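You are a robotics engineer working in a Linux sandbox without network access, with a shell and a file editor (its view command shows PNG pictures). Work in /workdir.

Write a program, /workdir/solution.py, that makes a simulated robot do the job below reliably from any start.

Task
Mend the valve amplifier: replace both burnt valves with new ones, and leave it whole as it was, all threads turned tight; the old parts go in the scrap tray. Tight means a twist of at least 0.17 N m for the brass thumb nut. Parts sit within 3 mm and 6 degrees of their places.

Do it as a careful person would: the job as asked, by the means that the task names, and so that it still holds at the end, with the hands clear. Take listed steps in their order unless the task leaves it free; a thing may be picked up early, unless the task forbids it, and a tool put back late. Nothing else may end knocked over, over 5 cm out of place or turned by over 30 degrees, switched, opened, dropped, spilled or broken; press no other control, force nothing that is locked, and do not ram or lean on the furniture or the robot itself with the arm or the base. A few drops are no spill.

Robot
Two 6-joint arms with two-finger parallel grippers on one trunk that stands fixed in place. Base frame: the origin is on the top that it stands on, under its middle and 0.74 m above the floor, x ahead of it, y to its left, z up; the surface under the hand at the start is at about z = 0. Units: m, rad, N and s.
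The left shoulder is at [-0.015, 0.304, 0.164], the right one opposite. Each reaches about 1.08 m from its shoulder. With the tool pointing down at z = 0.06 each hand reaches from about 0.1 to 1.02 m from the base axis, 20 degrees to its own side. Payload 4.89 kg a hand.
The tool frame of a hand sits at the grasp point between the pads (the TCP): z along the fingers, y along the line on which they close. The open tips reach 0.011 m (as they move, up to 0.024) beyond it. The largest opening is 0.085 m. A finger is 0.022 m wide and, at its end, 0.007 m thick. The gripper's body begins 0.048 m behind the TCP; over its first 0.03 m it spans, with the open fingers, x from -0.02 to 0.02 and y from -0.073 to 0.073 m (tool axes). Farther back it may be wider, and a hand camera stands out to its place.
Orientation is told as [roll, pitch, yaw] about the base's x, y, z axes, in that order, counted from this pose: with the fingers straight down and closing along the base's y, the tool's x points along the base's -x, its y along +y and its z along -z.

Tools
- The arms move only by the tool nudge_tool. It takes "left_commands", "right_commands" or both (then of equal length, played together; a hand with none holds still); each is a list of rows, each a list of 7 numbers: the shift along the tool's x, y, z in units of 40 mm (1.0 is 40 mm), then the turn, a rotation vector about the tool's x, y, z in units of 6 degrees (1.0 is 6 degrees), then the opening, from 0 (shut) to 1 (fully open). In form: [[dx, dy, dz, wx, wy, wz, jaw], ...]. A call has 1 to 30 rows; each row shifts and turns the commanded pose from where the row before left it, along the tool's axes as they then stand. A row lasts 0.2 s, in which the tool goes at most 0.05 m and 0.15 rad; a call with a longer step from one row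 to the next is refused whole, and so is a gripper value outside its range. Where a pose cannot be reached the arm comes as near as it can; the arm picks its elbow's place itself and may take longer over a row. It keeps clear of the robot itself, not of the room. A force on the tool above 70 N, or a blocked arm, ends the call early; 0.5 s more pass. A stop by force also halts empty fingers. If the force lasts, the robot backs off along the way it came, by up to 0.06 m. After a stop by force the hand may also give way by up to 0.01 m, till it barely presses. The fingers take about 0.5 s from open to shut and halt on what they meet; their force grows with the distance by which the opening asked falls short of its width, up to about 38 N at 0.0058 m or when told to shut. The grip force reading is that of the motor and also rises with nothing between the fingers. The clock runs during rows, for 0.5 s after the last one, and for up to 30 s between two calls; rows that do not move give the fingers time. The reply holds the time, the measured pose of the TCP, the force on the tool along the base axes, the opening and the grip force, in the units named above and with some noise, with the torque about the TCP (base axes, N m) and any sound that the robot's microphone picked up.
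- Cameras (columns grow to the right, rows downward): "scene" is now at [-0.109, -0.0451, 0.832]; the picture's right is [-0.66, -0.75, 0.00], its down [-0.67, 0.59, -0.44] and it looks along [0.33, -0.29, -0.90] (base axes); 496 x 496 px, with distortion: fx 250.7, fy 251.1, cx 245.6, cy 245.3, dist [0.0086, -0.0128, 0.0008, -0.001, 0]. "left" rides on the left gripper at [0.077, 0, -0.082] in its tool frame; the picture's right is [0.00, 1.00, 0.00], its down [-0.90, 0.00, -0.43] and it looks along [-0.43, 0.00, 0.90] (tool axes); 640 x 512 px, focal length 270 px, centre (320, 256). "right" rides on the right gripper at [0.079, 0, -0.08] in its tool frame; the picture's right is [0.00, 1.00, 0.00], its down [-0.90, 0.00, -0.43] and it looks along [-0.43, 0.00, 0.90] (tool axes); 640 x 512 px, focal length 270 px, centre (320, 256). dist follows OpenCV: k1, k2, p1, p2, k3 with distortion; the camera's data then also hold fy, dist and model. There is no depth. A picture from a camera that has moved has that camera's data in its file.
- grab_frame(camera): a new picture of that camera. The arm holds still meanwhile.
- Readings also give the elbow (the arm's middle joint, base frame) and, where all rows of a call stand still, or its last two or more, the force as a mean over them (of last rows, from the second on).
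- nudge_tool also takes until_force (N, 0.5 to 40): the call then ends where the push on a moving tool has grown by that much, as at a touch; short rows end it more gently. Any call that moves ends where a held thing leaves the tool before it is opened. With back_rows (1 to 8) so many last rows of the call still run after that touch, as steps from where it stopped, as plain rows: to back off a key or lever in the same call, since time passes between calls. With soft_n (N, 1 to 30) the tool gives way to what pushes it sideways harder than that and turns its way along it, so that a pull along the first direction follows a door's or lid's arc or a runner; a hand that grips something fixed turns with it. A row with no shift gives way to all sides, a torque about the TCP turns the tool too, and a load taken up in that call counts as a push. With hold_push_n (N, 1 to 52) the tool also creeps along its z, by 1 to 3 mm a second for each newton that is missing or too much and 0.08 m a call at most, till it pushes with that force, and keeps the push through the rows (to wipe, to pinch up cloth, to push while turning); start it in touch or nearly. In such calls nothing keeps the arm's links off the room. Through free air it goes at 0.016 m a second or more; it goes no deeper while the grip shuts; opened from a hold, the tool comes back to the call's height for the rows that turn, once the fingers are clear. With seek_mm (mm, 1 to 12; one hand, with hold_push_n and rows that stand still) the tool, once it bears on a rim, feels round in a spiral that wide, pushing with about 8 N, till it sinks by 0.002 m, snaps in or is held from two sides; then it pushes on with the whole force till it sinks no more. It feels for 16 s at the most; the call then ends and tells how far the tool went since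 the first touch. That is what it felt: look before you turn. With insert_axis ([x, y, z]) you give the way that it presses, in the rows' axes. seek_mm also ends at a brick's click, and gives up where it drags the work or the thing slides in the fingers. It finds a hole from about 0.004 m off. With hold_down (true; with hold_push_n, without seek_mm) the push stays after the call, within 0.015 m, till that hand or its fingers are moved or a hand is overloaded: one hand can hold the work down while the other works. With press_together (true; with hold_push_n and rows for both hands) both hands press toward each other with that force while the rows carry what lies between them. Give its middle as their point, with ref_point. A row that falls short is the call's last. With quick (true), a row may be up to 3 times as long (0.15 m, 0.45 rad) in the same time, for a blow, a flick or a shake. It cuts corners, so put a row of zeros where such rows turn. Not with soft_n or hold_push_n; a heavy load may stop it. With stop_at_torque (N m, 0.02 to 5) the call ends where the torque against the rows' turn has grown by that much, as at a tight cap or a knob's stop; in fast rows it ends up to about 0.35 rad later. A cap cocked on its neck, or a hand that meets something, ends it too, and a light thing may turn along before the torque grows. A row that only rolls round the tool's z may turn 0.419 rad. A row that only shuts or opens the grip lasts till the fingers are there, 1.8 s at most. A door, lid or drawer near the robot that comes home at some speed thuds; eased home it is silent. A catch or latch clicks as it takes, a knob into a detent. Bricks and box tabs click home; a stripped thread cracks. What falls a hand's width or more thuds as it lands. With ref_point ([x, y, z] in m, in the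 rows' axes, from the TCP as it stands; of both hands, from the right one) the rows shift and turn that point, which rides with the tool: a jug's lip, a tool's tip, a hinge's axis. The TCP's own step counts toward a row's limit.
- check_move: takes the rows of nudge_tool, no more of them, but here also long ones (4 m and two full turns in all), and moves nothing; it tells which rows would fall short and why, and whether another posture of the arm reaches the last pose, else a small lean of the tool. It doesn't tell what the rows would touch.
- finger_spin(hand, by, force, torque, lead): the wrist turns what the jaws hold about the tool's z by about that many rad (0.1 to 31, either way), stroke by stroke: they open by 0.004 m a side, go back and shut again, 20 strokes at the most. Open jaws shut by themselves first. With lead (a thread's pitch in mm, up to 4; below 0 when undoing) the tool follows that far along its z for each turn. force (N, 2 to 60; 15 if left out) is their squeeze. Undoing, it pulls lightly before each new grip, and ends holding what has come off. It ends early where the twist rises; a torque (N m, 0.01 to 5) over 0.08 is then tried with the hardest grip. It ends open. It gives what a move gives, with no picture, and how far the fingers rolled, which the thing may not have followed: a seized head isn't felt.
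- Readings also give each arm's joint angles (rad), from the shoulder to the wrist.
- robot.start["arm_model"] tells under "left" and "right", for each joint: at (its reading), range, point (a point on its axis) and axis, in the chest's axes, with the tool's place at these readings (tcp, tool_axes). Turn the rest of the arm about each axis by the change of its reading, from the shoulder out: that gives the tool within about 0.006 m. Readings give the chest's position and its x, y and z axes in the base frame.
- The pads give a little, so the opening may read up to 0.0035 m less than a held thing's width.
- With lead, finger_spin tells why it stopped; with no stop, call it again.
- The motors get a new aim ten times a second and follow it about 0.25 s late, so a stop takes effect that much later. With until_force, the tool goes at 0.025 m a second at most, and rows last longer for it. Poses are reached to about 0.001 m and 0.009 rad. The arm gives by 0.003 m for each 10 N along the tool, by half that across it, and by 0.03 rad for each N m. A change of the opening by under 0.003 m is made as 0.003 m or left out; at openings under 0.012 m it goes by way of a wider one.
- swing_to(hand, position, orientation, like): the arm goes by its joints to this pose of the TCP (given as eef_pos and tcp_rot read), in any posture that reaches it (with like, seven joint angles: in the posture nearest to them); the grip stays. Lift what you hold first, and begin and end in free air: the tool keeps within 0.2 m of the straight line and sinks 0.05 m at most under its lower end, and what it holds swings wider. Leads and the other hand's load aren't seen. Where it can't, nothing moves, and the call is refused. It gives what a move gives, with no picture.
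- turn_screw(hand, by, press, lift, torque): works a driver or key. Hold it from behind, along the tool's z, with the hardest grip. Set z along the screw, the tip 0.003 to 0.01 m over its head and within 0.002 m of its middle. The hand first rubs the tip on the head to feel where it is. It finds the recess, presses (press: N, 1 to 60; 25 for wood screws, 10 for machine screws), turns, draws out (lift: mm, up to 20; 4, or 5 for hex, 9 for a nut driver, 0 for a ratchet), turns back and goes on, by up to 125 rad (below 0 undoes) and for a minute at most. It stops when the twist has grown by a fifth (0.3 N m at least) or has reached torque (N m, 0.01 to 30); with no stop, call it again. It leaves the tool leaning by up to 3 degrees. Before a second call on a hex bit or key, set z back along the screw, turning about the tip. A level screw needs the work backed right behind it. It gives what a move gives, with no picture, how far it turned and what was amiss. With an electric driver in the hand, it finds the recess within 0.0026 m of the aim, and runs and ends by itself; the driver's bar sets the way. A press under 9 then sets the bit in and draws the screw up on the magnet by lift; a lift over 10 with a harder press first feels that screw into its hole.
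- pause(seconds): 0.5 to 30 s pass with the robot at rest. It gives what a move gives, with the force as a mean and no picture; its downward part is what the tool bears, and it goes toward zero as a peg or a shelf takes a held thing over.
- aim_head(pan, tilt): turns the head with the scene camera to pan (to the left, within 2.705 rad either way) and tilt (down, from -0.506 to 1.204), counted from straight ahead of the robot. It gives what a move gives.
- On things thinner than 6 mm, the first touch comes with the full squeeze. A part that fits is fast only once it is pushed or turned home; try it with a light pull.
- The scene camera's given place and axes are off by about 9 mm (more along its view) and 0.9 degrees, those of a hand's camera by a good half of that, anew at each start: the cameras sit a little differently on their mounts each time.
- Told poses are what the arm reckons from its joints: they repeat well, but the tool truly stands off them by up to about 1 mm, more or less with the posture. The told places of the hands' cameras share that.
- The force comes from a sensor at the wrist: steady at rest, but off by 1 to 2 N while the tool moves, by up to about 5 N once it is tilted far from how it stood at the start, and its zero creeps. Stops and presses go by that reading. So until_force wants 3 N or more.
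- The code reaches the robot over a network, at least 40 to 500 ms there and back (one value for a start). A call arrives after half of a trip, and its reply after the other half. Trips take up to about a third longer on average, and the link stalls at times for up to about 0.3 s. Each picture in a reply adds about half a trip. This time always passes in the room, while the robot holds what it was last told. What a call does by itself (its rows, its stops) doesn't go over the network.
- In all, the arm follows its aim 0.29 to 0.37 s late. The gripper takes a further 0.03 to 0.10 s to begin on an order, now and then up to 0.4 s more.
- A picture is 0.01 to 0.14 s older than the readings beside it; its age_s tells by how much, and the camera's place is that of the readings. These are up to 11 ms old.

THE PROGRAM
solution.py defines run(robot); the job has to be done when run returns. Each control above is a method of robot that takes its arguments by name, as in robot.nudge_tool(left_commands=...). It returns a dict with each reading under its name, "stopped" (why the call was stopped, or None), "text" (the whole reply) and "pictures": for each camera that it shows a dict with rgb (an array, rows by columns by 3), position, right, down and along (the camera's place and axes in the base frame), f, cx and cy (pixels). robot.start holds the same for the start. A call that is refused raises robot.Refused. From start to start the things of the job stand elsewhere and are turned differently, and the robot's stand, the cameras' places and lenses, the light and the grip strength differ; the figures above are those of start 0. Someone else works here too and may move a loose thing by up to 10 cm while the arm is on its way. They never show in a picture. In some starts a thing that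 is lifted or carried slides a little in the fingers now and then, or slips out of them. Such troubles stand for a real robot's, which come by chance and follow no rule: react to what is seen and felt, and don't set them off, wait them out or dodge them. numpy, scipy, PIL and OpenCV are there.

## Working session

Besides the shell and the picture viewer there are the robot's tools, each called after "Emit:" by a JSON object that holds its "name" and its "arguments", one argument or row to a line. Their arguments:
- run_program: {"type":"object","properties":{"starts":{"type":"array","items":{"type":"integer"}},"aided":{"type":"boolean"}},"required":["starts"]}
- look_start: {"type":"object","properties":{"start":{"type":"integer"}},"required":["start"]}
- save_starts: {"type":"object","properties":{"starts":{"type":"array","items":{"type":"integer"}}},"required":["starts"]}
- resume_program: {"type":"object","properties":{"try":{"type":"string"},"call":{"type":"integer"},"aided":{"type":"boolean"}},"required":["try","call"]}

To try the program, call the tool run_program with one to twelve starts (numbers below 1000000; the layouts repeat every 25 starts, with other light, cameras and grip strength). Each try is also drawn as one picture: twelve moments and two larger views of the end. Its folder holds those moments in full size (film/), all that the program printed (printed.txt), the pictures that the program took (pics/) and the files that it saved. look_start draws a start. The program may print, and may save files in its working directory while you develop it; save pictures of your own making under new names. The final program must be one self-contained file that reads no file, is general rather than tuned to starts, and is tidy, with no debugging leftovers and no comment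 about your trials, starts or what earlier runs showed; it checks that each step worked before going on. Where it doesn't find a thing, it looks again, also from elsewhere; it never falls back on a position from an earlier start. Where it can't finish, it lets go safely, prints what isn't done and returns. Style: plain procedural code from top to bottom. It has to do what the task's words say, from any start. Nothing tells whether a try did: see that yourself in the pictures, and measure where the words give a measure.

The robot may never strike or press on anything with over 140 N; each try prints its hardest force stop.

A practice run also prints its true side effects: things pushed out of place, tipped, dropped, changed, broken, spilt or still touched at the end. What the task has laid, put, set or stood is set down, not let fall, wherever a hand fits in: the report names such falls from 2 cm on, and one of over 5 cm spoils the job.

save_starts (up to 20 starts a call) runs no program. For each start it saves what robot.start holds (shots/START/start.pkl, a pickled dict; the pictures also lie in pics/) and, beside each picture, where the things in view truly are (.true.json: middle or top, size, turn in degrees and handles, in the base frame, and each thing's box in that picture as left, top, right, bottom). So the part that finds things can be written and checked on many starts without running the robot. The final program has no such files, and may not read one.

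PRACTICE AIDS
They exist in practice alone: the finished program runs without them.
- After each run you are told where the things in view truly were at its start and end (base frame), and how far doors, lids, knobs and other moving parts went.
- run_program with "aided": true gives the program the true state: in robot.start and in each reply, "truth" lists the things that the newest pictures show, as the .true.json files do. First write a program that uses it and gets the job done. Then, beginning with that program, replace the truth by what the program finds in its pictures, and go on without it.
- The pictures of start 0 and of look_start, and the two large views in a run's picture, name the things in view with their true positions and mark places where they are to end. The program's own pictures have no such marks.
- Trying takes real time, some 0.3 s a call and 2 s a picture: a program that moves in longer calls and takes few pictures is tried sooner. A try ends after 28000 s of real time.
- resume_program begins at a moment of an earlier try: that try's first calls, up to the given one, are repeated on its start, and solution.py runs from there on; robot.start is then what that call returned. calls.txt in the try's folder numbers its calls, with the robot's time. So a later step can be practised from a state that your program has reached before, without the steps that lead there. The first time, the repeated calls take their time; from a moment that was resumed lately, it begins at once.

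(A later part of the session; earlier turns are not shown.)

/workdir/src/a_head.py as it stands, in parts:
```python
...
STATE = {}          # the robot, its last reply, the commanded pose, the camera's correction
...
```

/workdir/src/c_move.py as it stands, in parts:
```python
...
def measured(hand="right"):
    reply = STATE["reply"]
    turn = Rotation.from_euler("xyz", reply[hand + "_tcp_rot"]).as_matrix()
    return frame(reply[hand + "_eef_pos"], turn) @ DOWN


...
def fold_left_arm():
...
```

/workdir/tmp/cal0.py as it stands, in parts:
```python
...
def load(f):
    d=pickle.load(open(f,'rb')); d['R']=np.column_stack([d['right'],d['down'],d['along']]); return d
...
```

```bash
cd /workdir && ls && ls src tmp runs && cat src/a_head.py src/b_arm.py
```

```text
ex1.py
ex2.py
ex3.py
ex4.py
ex5.py
ex6.py
ex7.py
lib0.py
pics
runs
shots
solution.py
src
start0
tmp
runs:
003_start6
004_start17
005_start17
006_start17
007_start17
008_start17
009_start17

src:
a_head.py
b_arm.py
c_move.py
dev.py

tmp:
a.png
b.png
cal0.py
cal17.npy
chk.py
m_left0.png
m_left1.png
m_left2.png
m_right0.png
m_right1.png
m_right2.png
m_scene0.png
m_scene1.png
m_scene2.png
mont.py
t.py
tile.py
"""Mend the valve amplifier: open it, swap the two burnt valves for new ones and close it again.

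The right arm does the job and the left one is folded away. Places are 4 x 4 frames in the base
frame. Things are found by colour, then measured by fitting their edges in the hand camera's
pictures. Every move through the air is checked against a model of the arm and the bench.
"""
import cv2
import numpy as np
from scipy.spatial.transform import Rotation

UP = np.array([0.0, 0.0, 1.0])
STATE = {}          # the robot, its last reply, the commanded pose, the camera's correction
THINGS = {}         # name -> (frame, boxes): what the arm has to keep clear of


class Trouble(Exception):
    """A step did not work out."""


# ---------------------------------------------------------------- frames

def frame(position=(0, 0, 0), turn=(0, 0, 0)):
    """A frame from a position and a rotation vector or matrix."""
    result = np.eye(4)
    turn = np.asarray(turn, float)
    result[:3, :3] = turn if turn.ndim == 2 else cv2.Rodrigues(turn)[0]
    result[:3, 3] = position
    return result


def flat(x, y, z=0.0, yaw=0.0):
    return frame((x, y, z), (0, 0, yaw))


def shifted(place, by):
    return frame(by) @ place


def inverse(place):
    return frame(-place[:3, :3].T @ place[:3, 3], place[:3, :3].T)


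def apply(place, points):
    return np.asarray(points, float) @ place[:3, :3].T + place[:3, 3]


def turn_of(place):
    return Rotation.from_matrix(place[:3, :3]).as_rotvec()


def yaw_of(place):
    return np.arctan2(place[1, 0], place[0, 0])


def apart(a, b):
    """Distance and angle between two frames."""
    cosine = (np.sum(a[:3, :3] * b[:3, :3]) - 1) / 2
    return np.linalg.norm(a[:3, 3] - b[:3, 3]), np.arccos(np.clip(cosine, -1, 1))


def between(a, b, share):
    turn = frame(turn=turn_of(inverse(a) @ b) * share)
    return frame(a[:3, 3] + (b[:3, 3] - a[:3, 3]) * share, (a @ turn)[:3, :3])


def wrapped(angle, period=2 * np.pi):
    return (angle + period / 2) % period - period / 2


def box(x0, x1, y0, y1, z0, z1):
    return np.array([[x0, y0, z0], [x1, y1, z1]], float)


def corners(bounds):
    return np.array([[x, y, z] for x in bounds[:, 0] for y in bounds[:, 1] for z in bounds[:, 2]])


DOWN = frame(turn=(0, np.pi, 0))        # fingers straight down, closing along y


def from_above(x, y, z, yaw=0.0, lean=0.0):
    """A tool frame; lean > 0 tips the hand backward, so that its camera comes out on top."""
    return flat(x, y, z, yaw) @ DOWN @ frame(turn=(0, -lean, 0))


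# ---------------------------------------------------------------- the arm's geometry

JOINT_LOW = np.array([-2.9, -1.6, 0.15, -1.1, 0.3, -2.98])
JOINT_HIGH = np.array([2.9, 1.9, 2.8, 4.7, 2.84, 2.98])
FOOT = np.array([0.06, -0.42])          # the right arm's first axis
SHOULDER_SWEEP = 0.222                  # how far its shoulder swings out, at the height of the cage
CAMERA_MOUNT = frame((0.077, 0, -0.0814), (0, -np.radians(25.5), 0)) @ frame(turn=(0, 0, np.pi / 2))


def skeleton(joints, side=1):
    """The tool frames, and the points and axes of the links, for rows of joint angles."""
    q = np.atleast_2d(joints)[:, :, None]
    heading, zero = side * q[:, 0], 0 * q[:, 0]
    ahead = np.hstack([np.cos(heading), np.sin(heading), zero])
    aside = side * np.hstack([-np.sin(heading), np.cos(heading), zero])
    bend = q[:, 1] + q[:, 2]
    pitch = bend - q[:, 3]
    base = zero + [FOOT[0], side * FOOT[1], 0.164]
    elbow = base + 0.425 * (np.sin(q[:, 1]) * ahead + np.cos(q[:, 1]) * UP)
    wrist = elbow + 0.392 * (np.sin(bend) * ahead + np.cos(bend) * UP)
    onward = np.cos(pitch) * ahead - np.sin(pitch) * UP
    centre = wrist + 0.134 * aside + 0.1 * onward
    z = aside * np.cos(q[:, 4]) - (np.sin(pitch) * ahead + np.cos(pitch) * UP) * np.sin(q[:, 4])
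    x = -onward * np.cos(q[:, 5]) - side * np.cross(z, onward) * np.sin(q[:, 5])
    tools = np.tile(np.eye(4), (len(q), 1, 1))
    tools[:, :3] = np.stack([x, np.cross(z, x), z, centre + 0.242 * z], axis=2)
    return tools, base, elbow, wrist, centre, aside, onward


def joints_for(tool):
    """The right arm's joint angles for a tool frame, or None where it is out of reach."""
    x, z = tool[:3, 0], tool[:3, 2]
    centre = tool[:3, 3] - 0.242 * z - [*FOOT, 0.164]
    radius = np.hypot(centre[0], centre[1])
    if radius < 0.15:
        return None
    heading = np.arctan2(centre[1], centre[0]) - np.arcsin(0.134 / radius)
    ahead = np.array([np.cos(heading), np.sin(heading), 0])
    pitch = np.arctan2(-z @ ahead, -z[2])
    onward = np.cos(pitch) * ahead - np.sin(pitch) * UP
    out, high = (centre - 0.1 * onward) @ ahead, centre[2] - 0.1 * onward[2]
    cosine = (out ** 2 + high ** 2 - 0.425 ** 2 - 0.392 ** 2) / (2 * 0.425 * 0.392)
    if abs(cosine) > 1:
        return None
    elbow = np.arccos(cosine)
    shoulder = np.arctan2(out, high) - np.arctan2(0.392 * np.sin(elbow), 0.425 + 0.392 * cosine)
    swing = np.arccos(np.clip(z[1] * ahead[0] - z[0] * ahead[1], -1, 1))
    roll = np.arctan2(-np.cross(z, onward) @ x, -onward @ x)
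    joints = np.array([heading, shoulder, elbow, shoulder + elbow - pitch, swing, roll])
    return joints if np.all(joints > JOINT_LOW) and np.all(joints < JOINT_HIGH) else None


def tip_reach(gap):
    """How far the finger tips stand beyond the TCP."""
    return np.sqrt(0.0572 ** 2 - (gap / 2 - 0.005) ** 2) - 0.0335


def finger_parts(gap):
    """One finger as straight pieces: (y, z) at both ends, half width along x, half thickness."""
    y, tip = gap / 2, tip_reach(gap)
    knuckle = (y + 0.0255, tip - 0.051)
    crank = (0.055 + gap / 12, -0.063 - gap * 0.28)
    return [((y + 0.004, tip - 0.004), (y + 0.004, tip - 0.036), 0.011, 0.004),
            ((y + 0.007, tip - 0.026), (y + 0.012, tip - 0.045), 0.013, 0.007),
            ((y + 0.012, tip - 0.042), knuckle, 0.014, 0.007),
            (knuckle, crank, 0.014, 0.008),
            ((y + 0.008, tip - 0.046), (0.013, -0.077), 0.02, 0.007)]


def hand_balls(gap):
    """The gripper and its camera as balls (x, y, z, radius) in the tool frame."""
    balls = [(0, 0, z, 0.043) for z in (-0.135, -0.115, -0.095)]
    balls += [(0, y, -0.07, 0.023) for y in (-0.02, 0, 0.02)]
    balls += [(x, y, z, 0.022) for x, z in ((0.05, -0.115), (0.083, -0.095)) for y in (-0.012, 0.012)]
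    for start, end, width, radius in finger_parts(gap):
        for y, z in np.linspace(start, end, 5):
            balls += [(x, side * y, z, radius) for x in (radius - width, 0, width - radius) for side in (-1, 1)]
    return np.array(balls)


def balls_of(boxes):
    """Fill boxes with balls."""
    balls = []
    for low, high in boxes:
        radius = min(np.min(high - low) / 2, 0.014)
        axes = [np.linspace(a + radius, b - radius, int(np.ceil((b - a - 2 * radius) / 0.016)) + 1)
                for a, b in zip(low, high)]
        balls += [(x, y, z, radius) for x in axes[0] for y in axes[1] for z in axes[2]]
    return np.array(balls)


def arm_balls(joints):
    """The tool frames, and the links as balls: centres, radii and the number of their link."""
    tools, base, elbow, wrist, centre, aside, onward = skeleton(joints)
    z = tools[:, :3, 2]
    links = [(base - 0.13 * UP, base + 0.02 * UP, 0.066, 4),
             (base + 0.05 * aside, base + 0.158 * aside, 0.061, 5),
             (base + 0.138 * aside, elbow + 0.138 * aside, 0.055, 14),
             (elbow + 0.02 * aside, elbow + 0.155 * aside, 0.063, 4),
             (elbow + 0.007 * aside, wrist + 0.007 * aside, 0.043, 13),
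             (wrist - 0.025 * aside, wrist + 0.134 * aside, 0.044, 6),
             (centre - 0.125 * onward, centre, 0.044, 5),
             (centre - 0.025 * z, centre + 0.09 * z, 0.044, 5)]
    centres = np.concatenate([np.linspace(a, b, count, axis=1) for a, b, _, count in links], axis=1)
    counts = [link[3] for link in links]
    return tools, centres, np.repeat([link[2] for link in links], counts), np.repeat(np.arange(8), counts)


def box_distance(points, place, boxes):
    """Distance from each point to the nearest of a thing's boxes (below 0 inside)."""
    local = apply(inverse(place), points)
    nearest = np.inf
    for low, high in boxes:
        out = np.maximum(low - local, local - high)
        nearest = np.minimum(nearest, np.linalg.norm(np.maximum(out, 0), axis=-1) + np.minimum(out.max(-1), 0))
    return nearest


def room_distance(points, skip=()):
    """Distance from each point to the known things and to the odds and ends on the bench."""
    nearest = np.hypot(clutter_distance(points), np.maximum(points[..., 2] - CLUTTER_HEIGHT, 0))
    for name, (place, boxes) in THINGS.items():
        if name not in skip:
            nearest = np.minimum(nearest, box_distance(points, place, boxes))
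    return nearest


def clearance(joints, gap, load=None, skip=(), low=False):
    """The least room that arm, hand and load have, for each row of joint angles.

    The hand and its load may touch the things named in skip; with low, also the bench.
    """
    tools, arm, radii, link = arm_balls(joints)
    hand = hand_balls(gap) if load is None else np.vstack([hand_balls(gap), load])
    held = hand[:, :3] @ tools[:, :3, :3].transpose(0, 2, 1) + tools[:, None, :3, 3]
    room = [room_distance(arm[:, link > 0]) - radii[link > 0], room_distance(held, skip) - hand[:, 3],
            arm[:, link > 1, 2] - radii[link > 1] - 0.01]
    bulky = slice(0, 10) if low else slice(None)
    room.append(held[:, bulky, 2] - hand[bulky, 3])
    every = np.r_[0:10, 10:len(hand):5]
    for mine, my_radii, others in ((held[:, every], hand[every, 3], (link < 3) | (link == 4)),
                                   (arm[:, link > 4], radii[link > 4], link < 3)):
        spans = np.linalg.norm(mine[:, :, None] - arm[:, None, others], axis=3) - radii[others]
        room.append(spans.min(2) - my_radii - 0.008)
    return np.min([part.min(1) for part in room], axis=0)


def joint_steps(a, b, step=0.035):
    weights = np.array([1, 1, 1, 0.5, 0.5, 0.3])
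    return np.linspace(a, b, int(np.max(np.abs(b - a) * weights) / step) + 2)


def find_path(start, goal, gap, load=None):
    """Joint waypoints from start to goal that keep clear of everything, or None."""
    ends = clearance(np.array([start, goal]), gap, load)

    def free(a, b):
        steps = joint_steps(a, b)
        wanted = np.full(len(steps), 0.015)
        for end, room in zip((start, goal), ends):
            wanted = np.minimum(wanted, room - 0.002 + 0.02 * np.abs(steps - end).max(1))
        return all(np.all(clearance(steps[part], gap, load) >= wanted[part])
                   for part in (slice(None, None, 6), slice(None)))

    def raised(joints, height):
        tool = skeleton(joints)[0][0]
        return joints_for(shifted(tool, UP * max(height - tool[2, 3], 0)))

    if free(start, goal):
        return [start, goal]
    for height in (0.14, 0.2, 0.26, 0.32, 0.38, 0.44):
        path = [start, raised(start, height), raised(goal, height), goal]
        if all(q is not None for q in path) and all(free(a, b) for a, b in zip(path, path[1:])):
            return path
    random = np.random.default_rng(0)
    trees = [[[start]], [[goal]]]
    for count in range(240):
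        grown, other = trees[count % 2], trees[1 - count % 2]
        near = (start, goal)[random.integers(2)]
        level = random.uniform() < 0.7 and max(abs(q[4] - np.pi / 2) for q in (start, goal)) < 0.05
        via = near + random.normal(size=6) * [0.4, 0.35, 0.4, 0.4, 0.3, 0.9]
        if level:
            via[3:5] = via[1] + via[2] - (near[1] + near[2] - near[3]), near[4]
        via = np.clip(via, JOINT_LOW, JOINT_HIGH)
        if skeleton(via)[0][0, 2, 2] > -0.45 or clearance(via, gap, load)[0] < 0.015:
            continue
        stems = [min(tree, key=lambda path: np.abs(path[-1] - via).sum()) for tree in (grown, other)]
        if free(stems[0][-1], via):
            grown.append(stems[0] + [via])
            if free(via, stems[1][-1]):
                path = grown[-1] + stems[1][::-1]
                return path[::-1] if count % 2 else path
    return None
```

```bash
cd /workdir && cat src/c_move.py src/dev.py ex7.py && cat tmp/cal0.py
```

```text
# ---------------------------------------------------------------- moving

def measured(hand="right"):
    reply = STATE["reply"]
    turn = Rotation.from_euler("xyz", reply[hand + "_tcp_rot"]).as_matrix()
    return frame(reply[hand + "_eef_pos"], turn) @ DOWN


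def reading(name):
    return np.array(STATE["reply"]["right_" + name])


def rows_through(start, poses, gap):
    rows = []
    for pose in poses:
        step = inverse(start) @ pose
        rows.append([*(step[:3, 3] / 0.04), *(turn_of(step) / np.radians(6)), gap / 0.085])
        start = pose
    return np.array(rows).tolist()


def play(poses, gap=None, **options):
    """Take the right hand through these frames; returns why it stopped early, or None."""
    if gap is not None:
        STATE["gap"] = gap
    for first in range(0, len(poses), 30):
        part = poses[first:first + 30]
        reply = STATE["robot"].nudge_tool(right_commands=rows_through(STATE["tool"], part, STATE["gap"]), **options)
        STATE["reply"] = reply
        if reply["stopped"] or "hold_push_n" in options or "soft_n" in options:
            STATE["tool"] = measured()
            return reply["stopped"]
        pressed = np.linalg.norm(reading("contact_force")) > 4
        STATE["tool"] = between(part[-1], measured(), 0 if pressed else 0.5)
    return None


def line_to(goal, step=0.03, start=None):
    start = STATE["tool"] if start is None else start
    distance, angle = apart(start, goal)
    count = int(max(distance / step, angle / 0.12)) + 1
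    return [between(start, goal, (i + 1) / count) for i in range(count)]


def slide(goal, step=0.03, gap=None, **options):
    """Move in a straight line."""
    return play(line_to(goal, step), gap, **options)


def rise(height, step=0.03):
    return slide(shifted(STATE["tool"], UP * height), step)


def set_jaws(gap):
    play([STATE["tool"]], gap)
    return float(reading("finger_gap"))


def frames_along(path, side=1):
    """Tool frames along joint waypoints, spaced to fit into rows."""
    fine = skeleton(np.vstack([joint_steps(a, b, 0.005) for a, b in zip(path, path[1:])]), side)[0]
    poses = [fine[0]]
    for pose in fine[1:-1]:
        distance, angle = apart(poses[-1], pose)
        if distance > 0.03 or angle > 0.11:
            poses.append(pose)
    return poses[1:] + [fine[-1]]


def load_balls():
    return None if STATE["held"] is None else STATE["held"]["balls"]


def travel(goal, gap=None):
    """Go to a tool frame through free air. False, with nothing moved, where there is no way."""
    joints = joints_for(goal)
    gap = STATE["gap"] if gap is None else gap
    width = max(gap, float(reading("finger_gap")))
    if joints is None or clearance(joints, width, load_balls())[0] < 0.002:
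        return False
    start = joints_for(STATE["tool"])
    start = np.delete(reading("joint angles"), 2) if start is None else start
    path = find_path(start, joints, width, load_balls())
    if path is None:
        return False
    stopped = play(frames_along(path), gap)
    if stopped or apart(measured(), goal)[0] > 0.012:
        raise Trouble(f"a move through the air fell short ({stopped})")
    return True


def fold_left_arm():
    start = np.delete(STATE["reply"]["left_joint angles"], 2)
    high = start + [0, -0.25, 0, -0.25, 0, 0]
    poses = frames_along([start, high, np.array([start[0], -0.8, 1.35, 0.55, np.pi / 2, start[5]])], -1)
    for first in range(0, len(poses), 30):
        rows = rows_through(measured("left"), poses[first:first + 30], 0.085)
        STATE["reply"] = STATE["robot"].nudge_tool(left_commands=rows)
        if STATE["reply"]["stopped"]:
            raise Trouble("the left arm could not be folded away")
    THINGS["robot"] = (np.eye(4), [box(-0.6, 0.15, 0.18, 0.8, 0, 1.0), box(-0.2, 0.045, -0.06, 0.06, 0, 1.0)])


import pickle
def dev_save(name, reply, cam):
    d = dict(reply['pictures'][cam]); d['truth'] = reply.get('truth')
    d['read'] = {k: v for k, v in STATE['reply'].items() if k not in ('pictures', 'text', 'truth')}
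    pickle.dump(d, open(name + '.pkl', 'wb'))
def snap(name, cam='right'):
    r = STATE['robot'].grab_frame(camera=cam); dev_save(name, r, cam); return r
def tr(r, *names):
    return [(t['name'], t.get('centre', t.get('top')), t.get('yaw'), t.get('tilt')) for t in (r.get('truth') or []) if any(n in t['name'] for n in names)]
def brief():
    r = STATE['reply']; h = 'right'
    ex = {k: v for k, v in r.items() if not k.startswith(('left', 'right', 'chest', 'head', 'stop')) and k not in ('text', 'pictures', 'truth', 'clock', 'arm_model')}
    return f"t={r['clock']:.1f} p={r[h+'_eef_pos']} rpy={r[h+'_tcp_rot']} F={r[h+'_contact_force']} gap={r[h+'_finger_gap']} {(r['stopped'] or '')[:100]} {ex or ''}"
CLUTTER_HEIGHT=0.035
def clutter_distance(p): return np.zeros(p.shape[:-1])
AMP_BOXES=[box(-.12,.12,-.05,.12,0,.055),box(-.098,.098,.064,.116,.055,.108),box(-.095,.095,-.027,.027,.055,.16),box(-.091,.091,-.013,.013,.16,.18)]
def run(robot):
    STATE.update(robot=robot,reply=robot.start,gap=0.085,held=None); STATE['tool']=measured()
    T={t['name']:t for t in robot.start['truth']}
    a=T['valve amplifier']; amp=flat(*a['centre'][:2],0,np.radians(a['yaw']))@flat(0,-0.028)
    THINGS['amp']=(amp,AMP_BOXES); THINGS['back']=(np.eye(4),[box(.435,2,-2,2,0,.11),box(.48,2,-2,2,0,.22),box(.53,2,-2,2,0,.38)])
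    fold_left_arm()
    q=np.delete(reading('joint angles'),2); print(q, clearance(q,0.085))
    ahead=np.array([np.cos(q[0]),np.sin(q[0])]); aside=np.array([-ahead[1],ahead[0]])
    p=FOOT+0.134*aside+0.3*ahead
    for k,y in enumerate((0,1.3,-1.3)):
        ok=travel(from_above(*p,0.46,y if q[0]>-1 else y-0.0)); print('first',k,ok,brief())
        if ok: snap(f'first{k}')
    snap('scene','scene'); 
    c=amp[:2,3]; n=0
    for dy,z,d in((0,.29,.05),(1.57,.30,.05),(-1.57,.30,.05),(2.6,.27,.0),(-2.6,.27,.0),(.7,.25,.05)):
        y=yaw_of(amp)+np.pi/2+dy; p=c+d*np.array([np.cos(y),np.sin(y)])+amp[:2,1]*0.025
        ok=travel(from_above(*p,z,y)); print('cal',n,ok,brief())
        if ok: snap(f'cal{n}')
        n+=1
    n=0
    for dy in(0.35,0.15,-0.1,-0.3):
        for x,y in((0.30,0),(0.36,0.0),(0.42,0.0)):
            ok=travel(from_above(x,c[1]+dy,0.42,y)); print('sur',n,ok,brief())
            if ok: snap(f'sur{n}'); break
        n+=1
    if travel(from_above(0.40,c[1]+0.05,0.45,0,-0.3)): snap('sur4'); snap('left','left')
exec(open('lib0.py').read())
from scipy.optimize import least_squares
np.set_printoptions(precision=4,suppress=True,linewidth=200)
def load(f):
    d=pickle.load(open(f,'rb')); d['R']=np.column_stack([d['right'],d['down'],d['along']]); return d
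def campose(d,c): return d['position']+d['R']@c[:3], d['R']@Rot.from_rotvec(c[3:6]).as_matrix()
def proj(d,c,P):
    o,R=campose(d,c); X=(P-o)@R; return X[:,:2]/X[:,2:]*d['f']*(1+c[6])+[319.5,255.5]
def world(a,P): return P@Rot.from_euler('z',a[2]).as_matrix().T+[a[0],a[1],0]
def rect(u0,u1,v0,v1,z,n=14):
    C=np.array([[u0,v0,z],[u1,v0,z],[u1,v1,z],[u0,v1,z]]); P=[];T=[]
    for i in range(4):
        t=np.linspace(.08,.92,n)[:,None]; P.append(C[i]*(1-t)+C[(i+1)%4]*t); T.append(np.tile(C[(i+1)%4]-C[i],(n,1)))
    T=np.vstack(T); return np.vstack(P),T/np.linalg.norm(T,axis=1)[:,None]
def search(im,x,nrm,k):
    s=np.arange(-k-1,k+1.01,.5); tg=np.c_[-nrm[:,1],nrm[:,0]]
    pr=0
    for t in(-1.5,0,1.5):
        g=(x[:,None]+nrm[:,None]*s[None,:,None]+tg[:,None]*t).astype(np.float32)
        pr=pr+cv2.remap(im,g[...,0],g[...,1],cv2.INTER_LINEAR)
    G=np.linalg.norm(pr[:,2:]-pr[:,:-2],axis=2)/3; s=s[1:-1]
    i=np.clip(G.argmax(1),1,len(s)-2); r=np.arange(len(x)); a,b,c=G[r,i-1],G[r,i],G[r,i+1]
    return s[i]+.5*np.clip(.5*(a-c)/np.minimum(a-2*b+c,-1e-6),-1,1), b
if __name__=='__main__':
  V=[load(f'runs/005_start17/top{k}.pkl') for k in range(7)]
  x=np.r_[0.2742,-0.1652,np.radians(-105),-0.004,np.zeros(6)]
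  P,T=rect(-.095,.095,-.027,.027,.159,25)
  for k in (12,10,7,4,3,2,2):
    obs=[]
    for d in V:
        p=proj(d,x[3:],world(x,P)); t=proj(d,x[3:],world(x,P+T*1e-3))-p; t/=np.linalg.norm(t,axis=1)[:,None]; n=np.c_[-t[:,1],t[:,0]]
        s,g=search(d['rgb'].astype(np.float32),p,n,k); ok=(g>15)&(p[:,1]>5)&(p[:,1]<300)&(p[:,0]>5)&(p[:,0]<635)
        obs.append((ok,p+n*s[:,None],n))
    def res(x): return np.concatenate([((proj(d,x[3:],world(x,P))-q)*n).sum(1)[ok] for d,(ok,q,n) in zip(V,obs)]+[x[3:]/[.005,.005,.005,.01,.01,.01,.001]*.3])
    o=least_squares(res,x,loss='cauchy',f_scale=max(k/6,.3),x_scale=1e-3); x=o.x
    print(k,x,np.median(abs(o.fun)))
  np.save('tmp/cal17.npy',x)
  def ortho(f,z,a=x,ext=(-.14,.14,-.08,.14),sc=3500):
    d=load(f); u,v=np.meshgrid(np.arange(ext[0],ext[1],1/sc),np.arange(ext[3],ext[2],-1/sc))
    p=proj(d,x[3:],world(a,np.c_[u.ravel(),v.ravel(),np.full(u.size,z)])).astype(np.float32)
    im=cv2.remap(d['rgb'],p[:,0].reshape(u.shape),p[:,1].reshape(u.shape),cv2.INTER_CUBIC); im=(255*(im/255.)**.7).astype(np.uint8)
    for g in np.arange(-14,15):
        X=int((g*.01-ext[0])*sc); Y=int((ext[3]-g*.01)*sc)
        for g2 in np.arange(-14,15): cv2.circle(im,(X,int((ext[3]-g2*.01)*sc)),1 if g%5 or g2%5 else 3,(0,255,255),-1)
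    return im[:,:,::-1]
  cv2.imwrite('tmp/a.png',np.vstack([np.hstack([ortho('runs/008_start17/valves0.pkl',.055),ortho('runs/008_start17/valves2.pkl',.055)]),np.hstack([ortho('runs/008_start17/valves0.pkl',.115),ortho('runs/008_start17/valves2.pkl',.115)])]))
```

Emit:
{"name": "run_program", "arguments": {
  "starts": [0,1,2],
  "aided": true
}}

```text
start 0: the program ran to its end; ended at 50 s after 27 calls; force stops 0; side effects: none; picture: runs/010_start0/film.png
truly, at the start (base frame, m): valve amplifier middle [0.262, -0.31, 0.086], turned -73.0 degrees; valve cage middle [0.235, -0.319, 0.117], turned -73.0 degrees; valve middle [0.228, -0.527, 0.015], turned -108.0 degrees; valve middle [0.287, -0.648, 0.015], turned 41.0 degrees; brass thumb nut middle [0.212, -0.244, 0.165], turned -73.0 degrees; brass thumb nut middle [0.258, -0.393, 0.165], turned -73.0 degrees; scrap tray top [0.182, -0.069, 0.004], turned -84.0 degrees; amplifier leaflet middle [0.535, -0.325, 0.233], turned -90.0 degrees; tape machine knob middle [0.371, 0.035, 0.009], turned -90.0 degrees; empty gold reel middle [0.418, 0.148, 0.013], turned -90.0 degrees; reel platter middle [0.311, 0.065, 0.006], turned -90.0 degrees
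truly, at the end (base frame, m): valve amplifier middle [0.262, -0.31, 0.086], turned -73.0 degrees; valve cage middle [0.235, -0.319, 0.117], turned -73.0 degrees; valve middle [0.228, -0.527, 0.015], turned -108.0 degrees; valve middle [0.235, -0.319, 0.099], turned -73.0 degrees; valve middle [0.287, -0.648, 0.015], turned 41.0 degrees; brass thumb nut middle [0.212, -0.244, 0.165], turned -73.0 degrees; brass thumb nut middle [0.258, -0.393, 0.165], turned -73.0 degrees; burnt valve middle [0.222, -0.277, 0.099], turned -73.0 degrees; scrap tray top [0.182, -0.069, 0.004], turned -84.0 degrees; amplifier leaflet middle [0.535, -0.325, 0.233], turned -90.0 degrees
[-0.047 -0.688  1.812  1.133  1.571 -0.047] [0.05640796]
first 0 True t=7.1 p=[0.3657, -0.3003, 0.4599] rpy=[0.0, -0.004, 0.0] F=[-0.3, -0.2, -0.5] gap=0.0852  
first 1 True t=10.4 p=[0.3657, -0.3003, 0.4597] rpy=[0.0, 0.002, 1.3] F=[-0.3, 0.0, -0.1] gap=0.0852  
first 2 True t=16.0 p=[0.3658, -0.3002, 0.4607] rpy=[-0.007, 0.0, -1.304] F=[-0.4, 0.2, -0.1] gap=0.0852  
cal 0 True t=19.9 p=[0.3073, -0.2967, 0.29] rpy=[0.004, -0.002, 0.297] F=[-0.2, -0.3, 0.3] gap=0.0852  
cal 1 True t=23.8 p=[0.2449, -0.2633, 0.2996] rpy=[0.0, -0.002, 1.871] F=[0.2, -0.2, 0.0] gap=0.0852  
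cal 2 True t=30.1 p=[0.2734, -0.3587, 0.3002] rpy=[0.002, -0.003, -1.274] F=[-0.1, 0.3, -0.1] gap=0.0852  
cal 3 False t=30.1 p=[0.2734, -0.3587, 0.3002] rpy=[0.002, -0.003, -1.274] F=[-0.1, 0.3, -0.1] gap=0.0852  
cal 4 True t=32.9 p=[0.259, -0.3109, 0.2701] rpy=[0.0, -0.004, -2.3] F=[0.3, -0.5, 0.0] gap=0.0852  
cal 5 True t=39.2 p=[0.2867, -0.2691, 0.2495] rpy=[0.0, 0.005, 0.993] F=[-0.2, -0.3, 0.0] gap=0.0852  
sur 0 True t=42.5 p=[0.3001, 0.0316, 0.4199] rpy=[-0.005, -0.002, 0.003] F=[0.4, -0.1, 0.0] gap=0.0852  
sur 1 True t=44.9 p=[0.2999, -0.1681, 0.4192] rpy=[0.002, 0.0, -0.002] F=[-0.1, 0.5, 0.1] gap=0.0852  
sur 2 False t=44.9 p=[0.2999, -0.1681, 0.4192] rpy=[0.002, 0.0, -0.002] F=[-0.1, 0.5, 0.1] gap=0.0852  
sur 2 False t=44.9 p=[0.2999, -0.1681, 0.4192] rpy=[0.002, 0.0, -0.002] F=[-0.1, 0.5, 0.1] gap=0.0852  
sur 2 True t=47.8 p=[0.4193, -0.4188, 0.4191] rpy=[0.005, 0.002, 0.0] F=[-0.3, 0.2, -0.1] gap=0.0852  
sur 3 False t=47.8 p=[0.4193, -0.4188, 0.4191] rpy=[0.005, 0.002, 0.0] F=[-0.3, 0.2, -0.1] gap=0.0852  
sur 3 False t=47.8 p=[0.4193, -0.4188, 0.4191] rpy=[0.005, 0.002, 0.0] F=[-0.3, 0.2, -0.1] gap=0.0852  
sur 3 False t=47.8 p=[0.4193, -0.4188, 0.4191] rpy=[0.005, 0.002, 0.0] F=[-0.3, 0.2, -0.1] gap=0.0852

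start 1: the program crashed; ended at 4 s after 1 calls; force stops 0; side effects: none; picture: runs/010_start1/film.png
truly, at the start (base frame, m): valve amplifier middle [0.223, -0.65, 0.086], turned -85.0 degrees; valve cage middle [0.195, -0.652, 0.117], turned -85.0 degrees; valve middle [0.303, -0.885, 0.015], turned 90.0 degrees; valve middle [0.406, -0.836, 0.015], turned -50.0 degrees; brass thumb nut middle [0.189, -0.574, 0.165], turned -85.0 degrees; brass thumb nut middle [0.201, -0.73, 0.165], turned -85.0 degrees; scrap tray top [0.225, -0.337, 0.004], turned -58.0 degrees; tape machine leaflet middle [0.648, 0.16, 0.218], turned -90.0 degrees; valve holder middle [0.296, -0.83, 0.011], turned -90.0 degrees; white mini plug middle [0.321, -0.945, 0.006], turned 90.0 degrees; white mini plug middle [0.321, -0.985, 0.006], turned 90.0 degrees; blue mini plug middle [0.321, -1.025, 0.006], turned 90.0 degrees; empty gold reel middle [0.468, -0.102, 0.013], turned -90.0 degrees; tape machine middle [0.381, 0.16, 0.063], turned -90.0 degrees; blue mini plug middle [0.321, -1.065, 0.006], turned 90.0 degrees; guide roller middle [0.361, -0.05, 0.009], turned -90.0 degrees
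truly, at the end (base frame, m): valve amplifier middle [0.223, -0.65, 0.086], turned -85.0 degrees; valve cage middle [0.195, -0.652, 0.117], turned -85.0 degrees; valve middle [0.303, -0.885, 0.015], turned 90.0 degrees; valve middle [0.406, -0.836, 0.015], turned -50.0 degrees; brass thumb nut middle [0.189, -0.574, 0.165], turned -85.0 degrees; brass thumb nut middle [0.201, -0.73, 0.165], turned -85.0 degrees; scrap tray top [0.225, -0.337, 0.004], turned -58.0 degrees; valve holder middle [0.296, -0.83, 0.011], turned -90.0 degrees; white mini plug middle [0.321, -0.945, 0.006], turned 90.0 degrees; white mini plug middle [0.321, -0.985, 0.006], turned 90.0 degrees; blue mini plug middle [0.321, -1.025, 0.006], turned 90.0 degrees; blue mini plug middle [0.321, -1.065, 0.006], turned 90.0 degrees; green mini plug middle [0.321, -1.105, 0.006], turned 90.0 degrees
Traceback (most recent call last):
  File "solution.py", line 405, in run
    fold_left_arm()
    ~~~~~~~~~~~~~^^
  File "solution.py", line 380, in fold_left_arm
    raise Trouble("the left arm could not be folded away")
<run_path>.Trouble: the left arm could not be folded away

start 2: the program crashed; ended at 4 s after 1 calls; force stops 0; side effects: none; picture: runs/010_start2/film.png
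truly, at the start (base frame, m): valve amplifier middle [0.228, -0.656, 0.086], turned -52.0 degrees; valve cage middle [0.206, -0.673, 0.117], turned -52.0 degrees; valve middle [0.185, -0.892, 0.015], turned 159.0 degrees; valve middle [0.206, -0.673, 0.099], turned -52.0 degrees; valve middle [0.396, -0.874, 0.015], turned 90.0 degrees; brass thumb nut middle [0.158, -0.612, 0.165], turned -52.0 degrees; brass thumb nut middle [0.255, -0.734, 0.165], turned -52.0 degrees; burnt valve middle [0.179, -0.639, 0.099], turned -52.0 degrees; burnt valve middle [0.234, -0.708, 0.099], turned -52.0 degrees; scrap tray top [0.308, -0.366, 0.004], turned -97.0 degrees; tape machine leaflet middle [0.598, 0.11, 0.218], turned -90.0 degrees; empty gold reel middle [0.418, -0.152, 0.013], turned -90.0 degrees; amplifier leaflet middle [0.535, -0.625, 0.233], turned -90.0 degrees; tape machine middle [0.331, 0.11, 0.063], turned -90.0 degrees
truly, at the end (base frame, m): valve amplifier middle [0.228, -0.656, 0.086], turned -52.0 degrees; valve cage middle [0.206, -0.673, 0.117], turned -52.0 degrees; valve middle [0.185, -0.892, 0.015], turned 159.0 degrees; valve middle [0.206, -0.673, 0.099], turned -52.0 degrees; valve middle [0.396, -0.874, 0.015], turned 90.0 degrees; brass thumb nut middle [0.158, -0.612, 0.165], turned -52.0 degrees; brass thumb nut middle [0.255, -0.734, 0.165], turned -52.0 degrees; burnt valve middle [0.179, -0.639, 0.099], turned -52.0 degrees; burnt valve middle [0.234, -0.708, 0.099], turned -52.0 degrees; scrap tray top [0.308, -0.366, 0.004], turned -97.0 degrees; amplifier leaflet middle [0.535, -0.625, 0.233], turned -90.0 degrees; valve holder middle [0.283, -0.893, 0.011], turned -89.0 degrees
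Traceback (most recent call last):
  File "solution.py", line 405, in run
    fold_left_arm()
    ~~~~~~~~~~~~~^^
  File "solution.py", line 380, in fold_left_arm
    raise Trouble("the left arm could not be folded away")
<run_path>.Trouble: the left arm could not be folded away
```

```bash
cd /workdir && ls runs/010_start1 runs/010_start0 && cat runs/010_start1/calls.txt | cut -c1-1500; ls -la --time-style=full-iso runs/010_start*/film.png; python3 - <<'E'
import pickle
for s in range(25):
    d=pickle.load(open(f'shots/{s}/start.pkl','rb'))
    print(s,d['left_eef_pos'],d['left_joint angles'],d['right_eef_pos'],d['right_joint angles'])
E
```

```text
runs/010_start0:
cal0.pkl
cal1.pkl
cal2.pkl
cal4.pkl
cal5.pkl
calls.txt
film
film.png
first0.pkl
first1.pkl
first2.pkl
left.pkl
pics
printed.txt
scene.pkl
solution.py
sur0.pkl
sur1.pkl
sur2.pkl
sur4.pkl

runs/010_start1:
calls.txt
film
film.png
pics
printed.txt
solution.py
1 4.3 s nudge_tool
-rw-r--r-- 1 agent agent 1224347 1970-01-01 00:00:00.000000000 +0000 runs/010_start0/film.png
-rw-r--r-- 1 agent agent  820348 1970-01-01 00:00:00.000000000 +0000 runs/010_start1/film.png
-rw-r--r-- 1 agent agent  815508 1970-01-01 00:00:00.000000000 +0000 runs/010_start2/film.png
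0 [0.5579, -0.0598, 0.3583] [0.572, 0.464, 0.0, 0.962, 1.426, 1.571, 0.572] [0.2521, -0.2949, 0.4206] [-0.047, -0.688, 0.0, 1.812, 1.133, 1.571, -0.045]
1 [0.4747, -0.0091, 0.4136] [0.576, 0.232, 0.0, 1.138, 1.37, 1.571, 0.576] [0.2075, -0.9222, 0.3866] [-1.545, 0.038, 0.0, 1.431, 1.468, 1.571, -1.545]
2 [0.4704, -0.0626, 0.431] [0.653, 0.344, 0.0, 0.946, 1.288, 1.571, 0.653] [0.2042, -0.7975, 0.4433] [-1.545, -0.229, 0.0, 1.522, 1.295, 1.571, -1.545]
3 [0.4713, -0.0564, 0.4157] [0.644, 0.319, 0.0, 1.019, 1.34, 1.571, 0.644] [0.2408, -0.306, 0.3938] [-0.11, -0.752, 0.0, 1.899, 1.147, 1.574, -0.11]
4 [0.4717, -0.0538, 0.4188] [0.641, 0.318, 0.0, 1.014, 1.332, 1.571, 0.641] [0.3313, -0.3407, 0.4353] [-0.211, -0.532, 0.0, 1.719, 1.189, 1.571, -0.208]
5 [0.3835, -0.0635, 0.462] [0.75, 0.225, 0.0, 1.019, 1.246, 1.571, 0.749] [0.3516, -0.89, 0.3741] [-1.262, 0.108, 0.0, 1.388, 1.494, 1.569, -1.262]
6 [0.4741, -0.0334, 0.4271] [0.611, 0.283, 0.0, 1.04, 1.326, 1.573, 0.611] [0.5132, -0.282, 0.4333] [0.009, -0.065, 0.0, 1.41, 1.346, 1.571, 0.009]
7 [0.3818, -0.0712, 0.4103] [0.761, 0.204, 0.0, 1.18, 1.386, 1.571, 0.761] [0.2428, -0.3033, 0.4302] [-0.099, -0.705, 0.0, 1.785, 1.079, 1.569, -0.098]
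8 [0.471, -0.0547, 0.4131] [0.642, 0.316, 0.0, 1.03, 1.342, 1.571, 0.644] [0.5134, -0.2819, 0.4337] [0.009, -0.065, 0.0, 1.41, 1.346, 1.571, 0.009]
9 [0.3825, -0.0676, 0.4257] [0.754, 0.206, 0.0, 1.138, 1.344, 1.571, 0.756] [0.3736, -0.2017, 0.2717] [0.25, -0.311, 0.0, 2.023, 1.71, 1.571, 0.25]
10 [0.4739, -0.0251, 0.4157] [0.599, 0.26, 0.0, 1.096, 1.358, 1.571, 0.599] [0.5131, -0.2821, 0.4342] [0.009, -0.066, 0.0, 1.41, 1.346, 1.571, 0.009]
11 [0.4698, -0.0697, 0.4128] [0.663, 0.342, 0.0, 0.995, 1.339, 1.571, 0.663] [0.2315, -0.3116, 0.3805] [-0.159, -0.801, 0.0, 1.944, 1.147, 1.571, -0.159]
12 [0.4732, -0.0325, 0.4458] [0.609, 0.297, 0.0, 0.97, 1.265, 1.569, 0.611] [0.4257, -0.5212, 0.4571] [-0.632, -0.279, 0.0, 1.522, 1.246, 1.571, -0.635]
13 [0.4734, -0.0381, 0.3866] [0.618, 0.272, 0.0, 1.157, 1.429, 1.571, 0.618] [0.2283, -0.3142, 0.4606] [-0.18, -0.717, 0.0, 1.698, 0.981, 1.571, -0.178]
14 [0.4727, -0.044, 0.4117] [0.627, 0.293, 0.0, 1.063, 1.358, 1.571, 0.627] [0.2078, -0.9176, 0.3593] [-1.545, 0.023, 0.0, 1.515, 1.538, 1.571, -1.545]
15 [0.4743, -0.0168, 0.4058] [0.588, 0.241, 0.0, 1.147, 1.388, 1.571, 0.588] [0.3899, -0.4034, 0.3952] [-0.368, -0.436, 0.0, 1.78, 1.342, 1.571, -0.367]
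16 [0.4686, -0.0787, 0.3913] [0.675, 0.347, 0.0, 1.045, 1.395, 1.569, 0.675] [0.3716, -0.4201, 0.4267] [-0.447, -0.466, 0.0, 1.712, 1.246, 1.571, -0.447]
17 [0.4738, 0.0283, 0.4461] [0.52, 0.182, 0.0, 1.115, 1.297, 1.571, 0.522] [0.5238, -0.4837, 0.4451] [-0.428, -0.072, 0.0, 1.386, 1.312, 1.571, -0.426]
18 [0.5542, -0.0865, 0.3692] [0.607, 0.52, 0.0, 0.85, 1.37, 1.571, 0.609] [0.3817, -0.411, 0.3613] [-0.403, -0.475, 0.0, 1.888, 1.412, 1.571, -0.403]
19 [0.5587, -0.0478, 0.365] [0.557, 0.447, 0.0, 0.972, 1.417, 1.571, 0.557] [0.3077, -0.3617, 0.3757] [-0.325, -0.653, 0.0, 1.923, 1.271, 1.571, -0.326]
20 [0.3824, -0.0674, 0.4208] [0.756, 0.202, 0.0, 1.157, 1.36, 1.571, 0.756] [0.2768, -0.3858, 0.453] [-0.501, -0.672, 0.0, 1.712, 1.04, 1.571, -0.501]
21 [0.4723, -0.0484, 0.3871] [0.632, 0.29, 0.0, 1.133, 1.422, 1.571, 0.632] [0.2432, -0.3022, 0.4099] [-0.094, -0.724, 0.0, 1.847, 1.121, 1.569, -0.091]
22 [0.4704, -0.0652, 0.4383] [0.656, 0.354, 0.0, 0.911, 1.265, 1.571, 0.656] [0.3893, -0.5423, 0.3611] [-0.749, -0.4, 0.0, 1.848, 1.452, 1.571, -0.749]
23 [0.4748, -0.0138, 0.3849] [0.583, 0.229, 0.0, 1.216, 1.445, 1.571, 0.585] [0.346, -0.8428, 0.3556] [-1.243, 0.002, 0.0, 1.548, 1.548, 1.571, -1.243]
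24 [0.4733, -0.0279, 0.3931] [0.604, 0.253, 0.0, 1.164, 1.419, 1.571, 0.6] [0.5135, -0.2823, 0.4339] [0.009, -0.065, 0.0, 1.41, 1.346, 1.571, 0.009]
```

```bash
cd /workdir && cat > ex8.py <<'E'
def run(robot):
    STATE.update(robot=robot,reply=robot.start,gap=0.085,held=None); STATE['tool']=measured()
    try: fold_left_arm()
    except Trouble: pass
    print(STATE['reply']['text'])
E
cat src/a_head.py src/b_arm.py src/c_move.py src/dev.py ex8.py > solution.py
```

```text
(no output)
```

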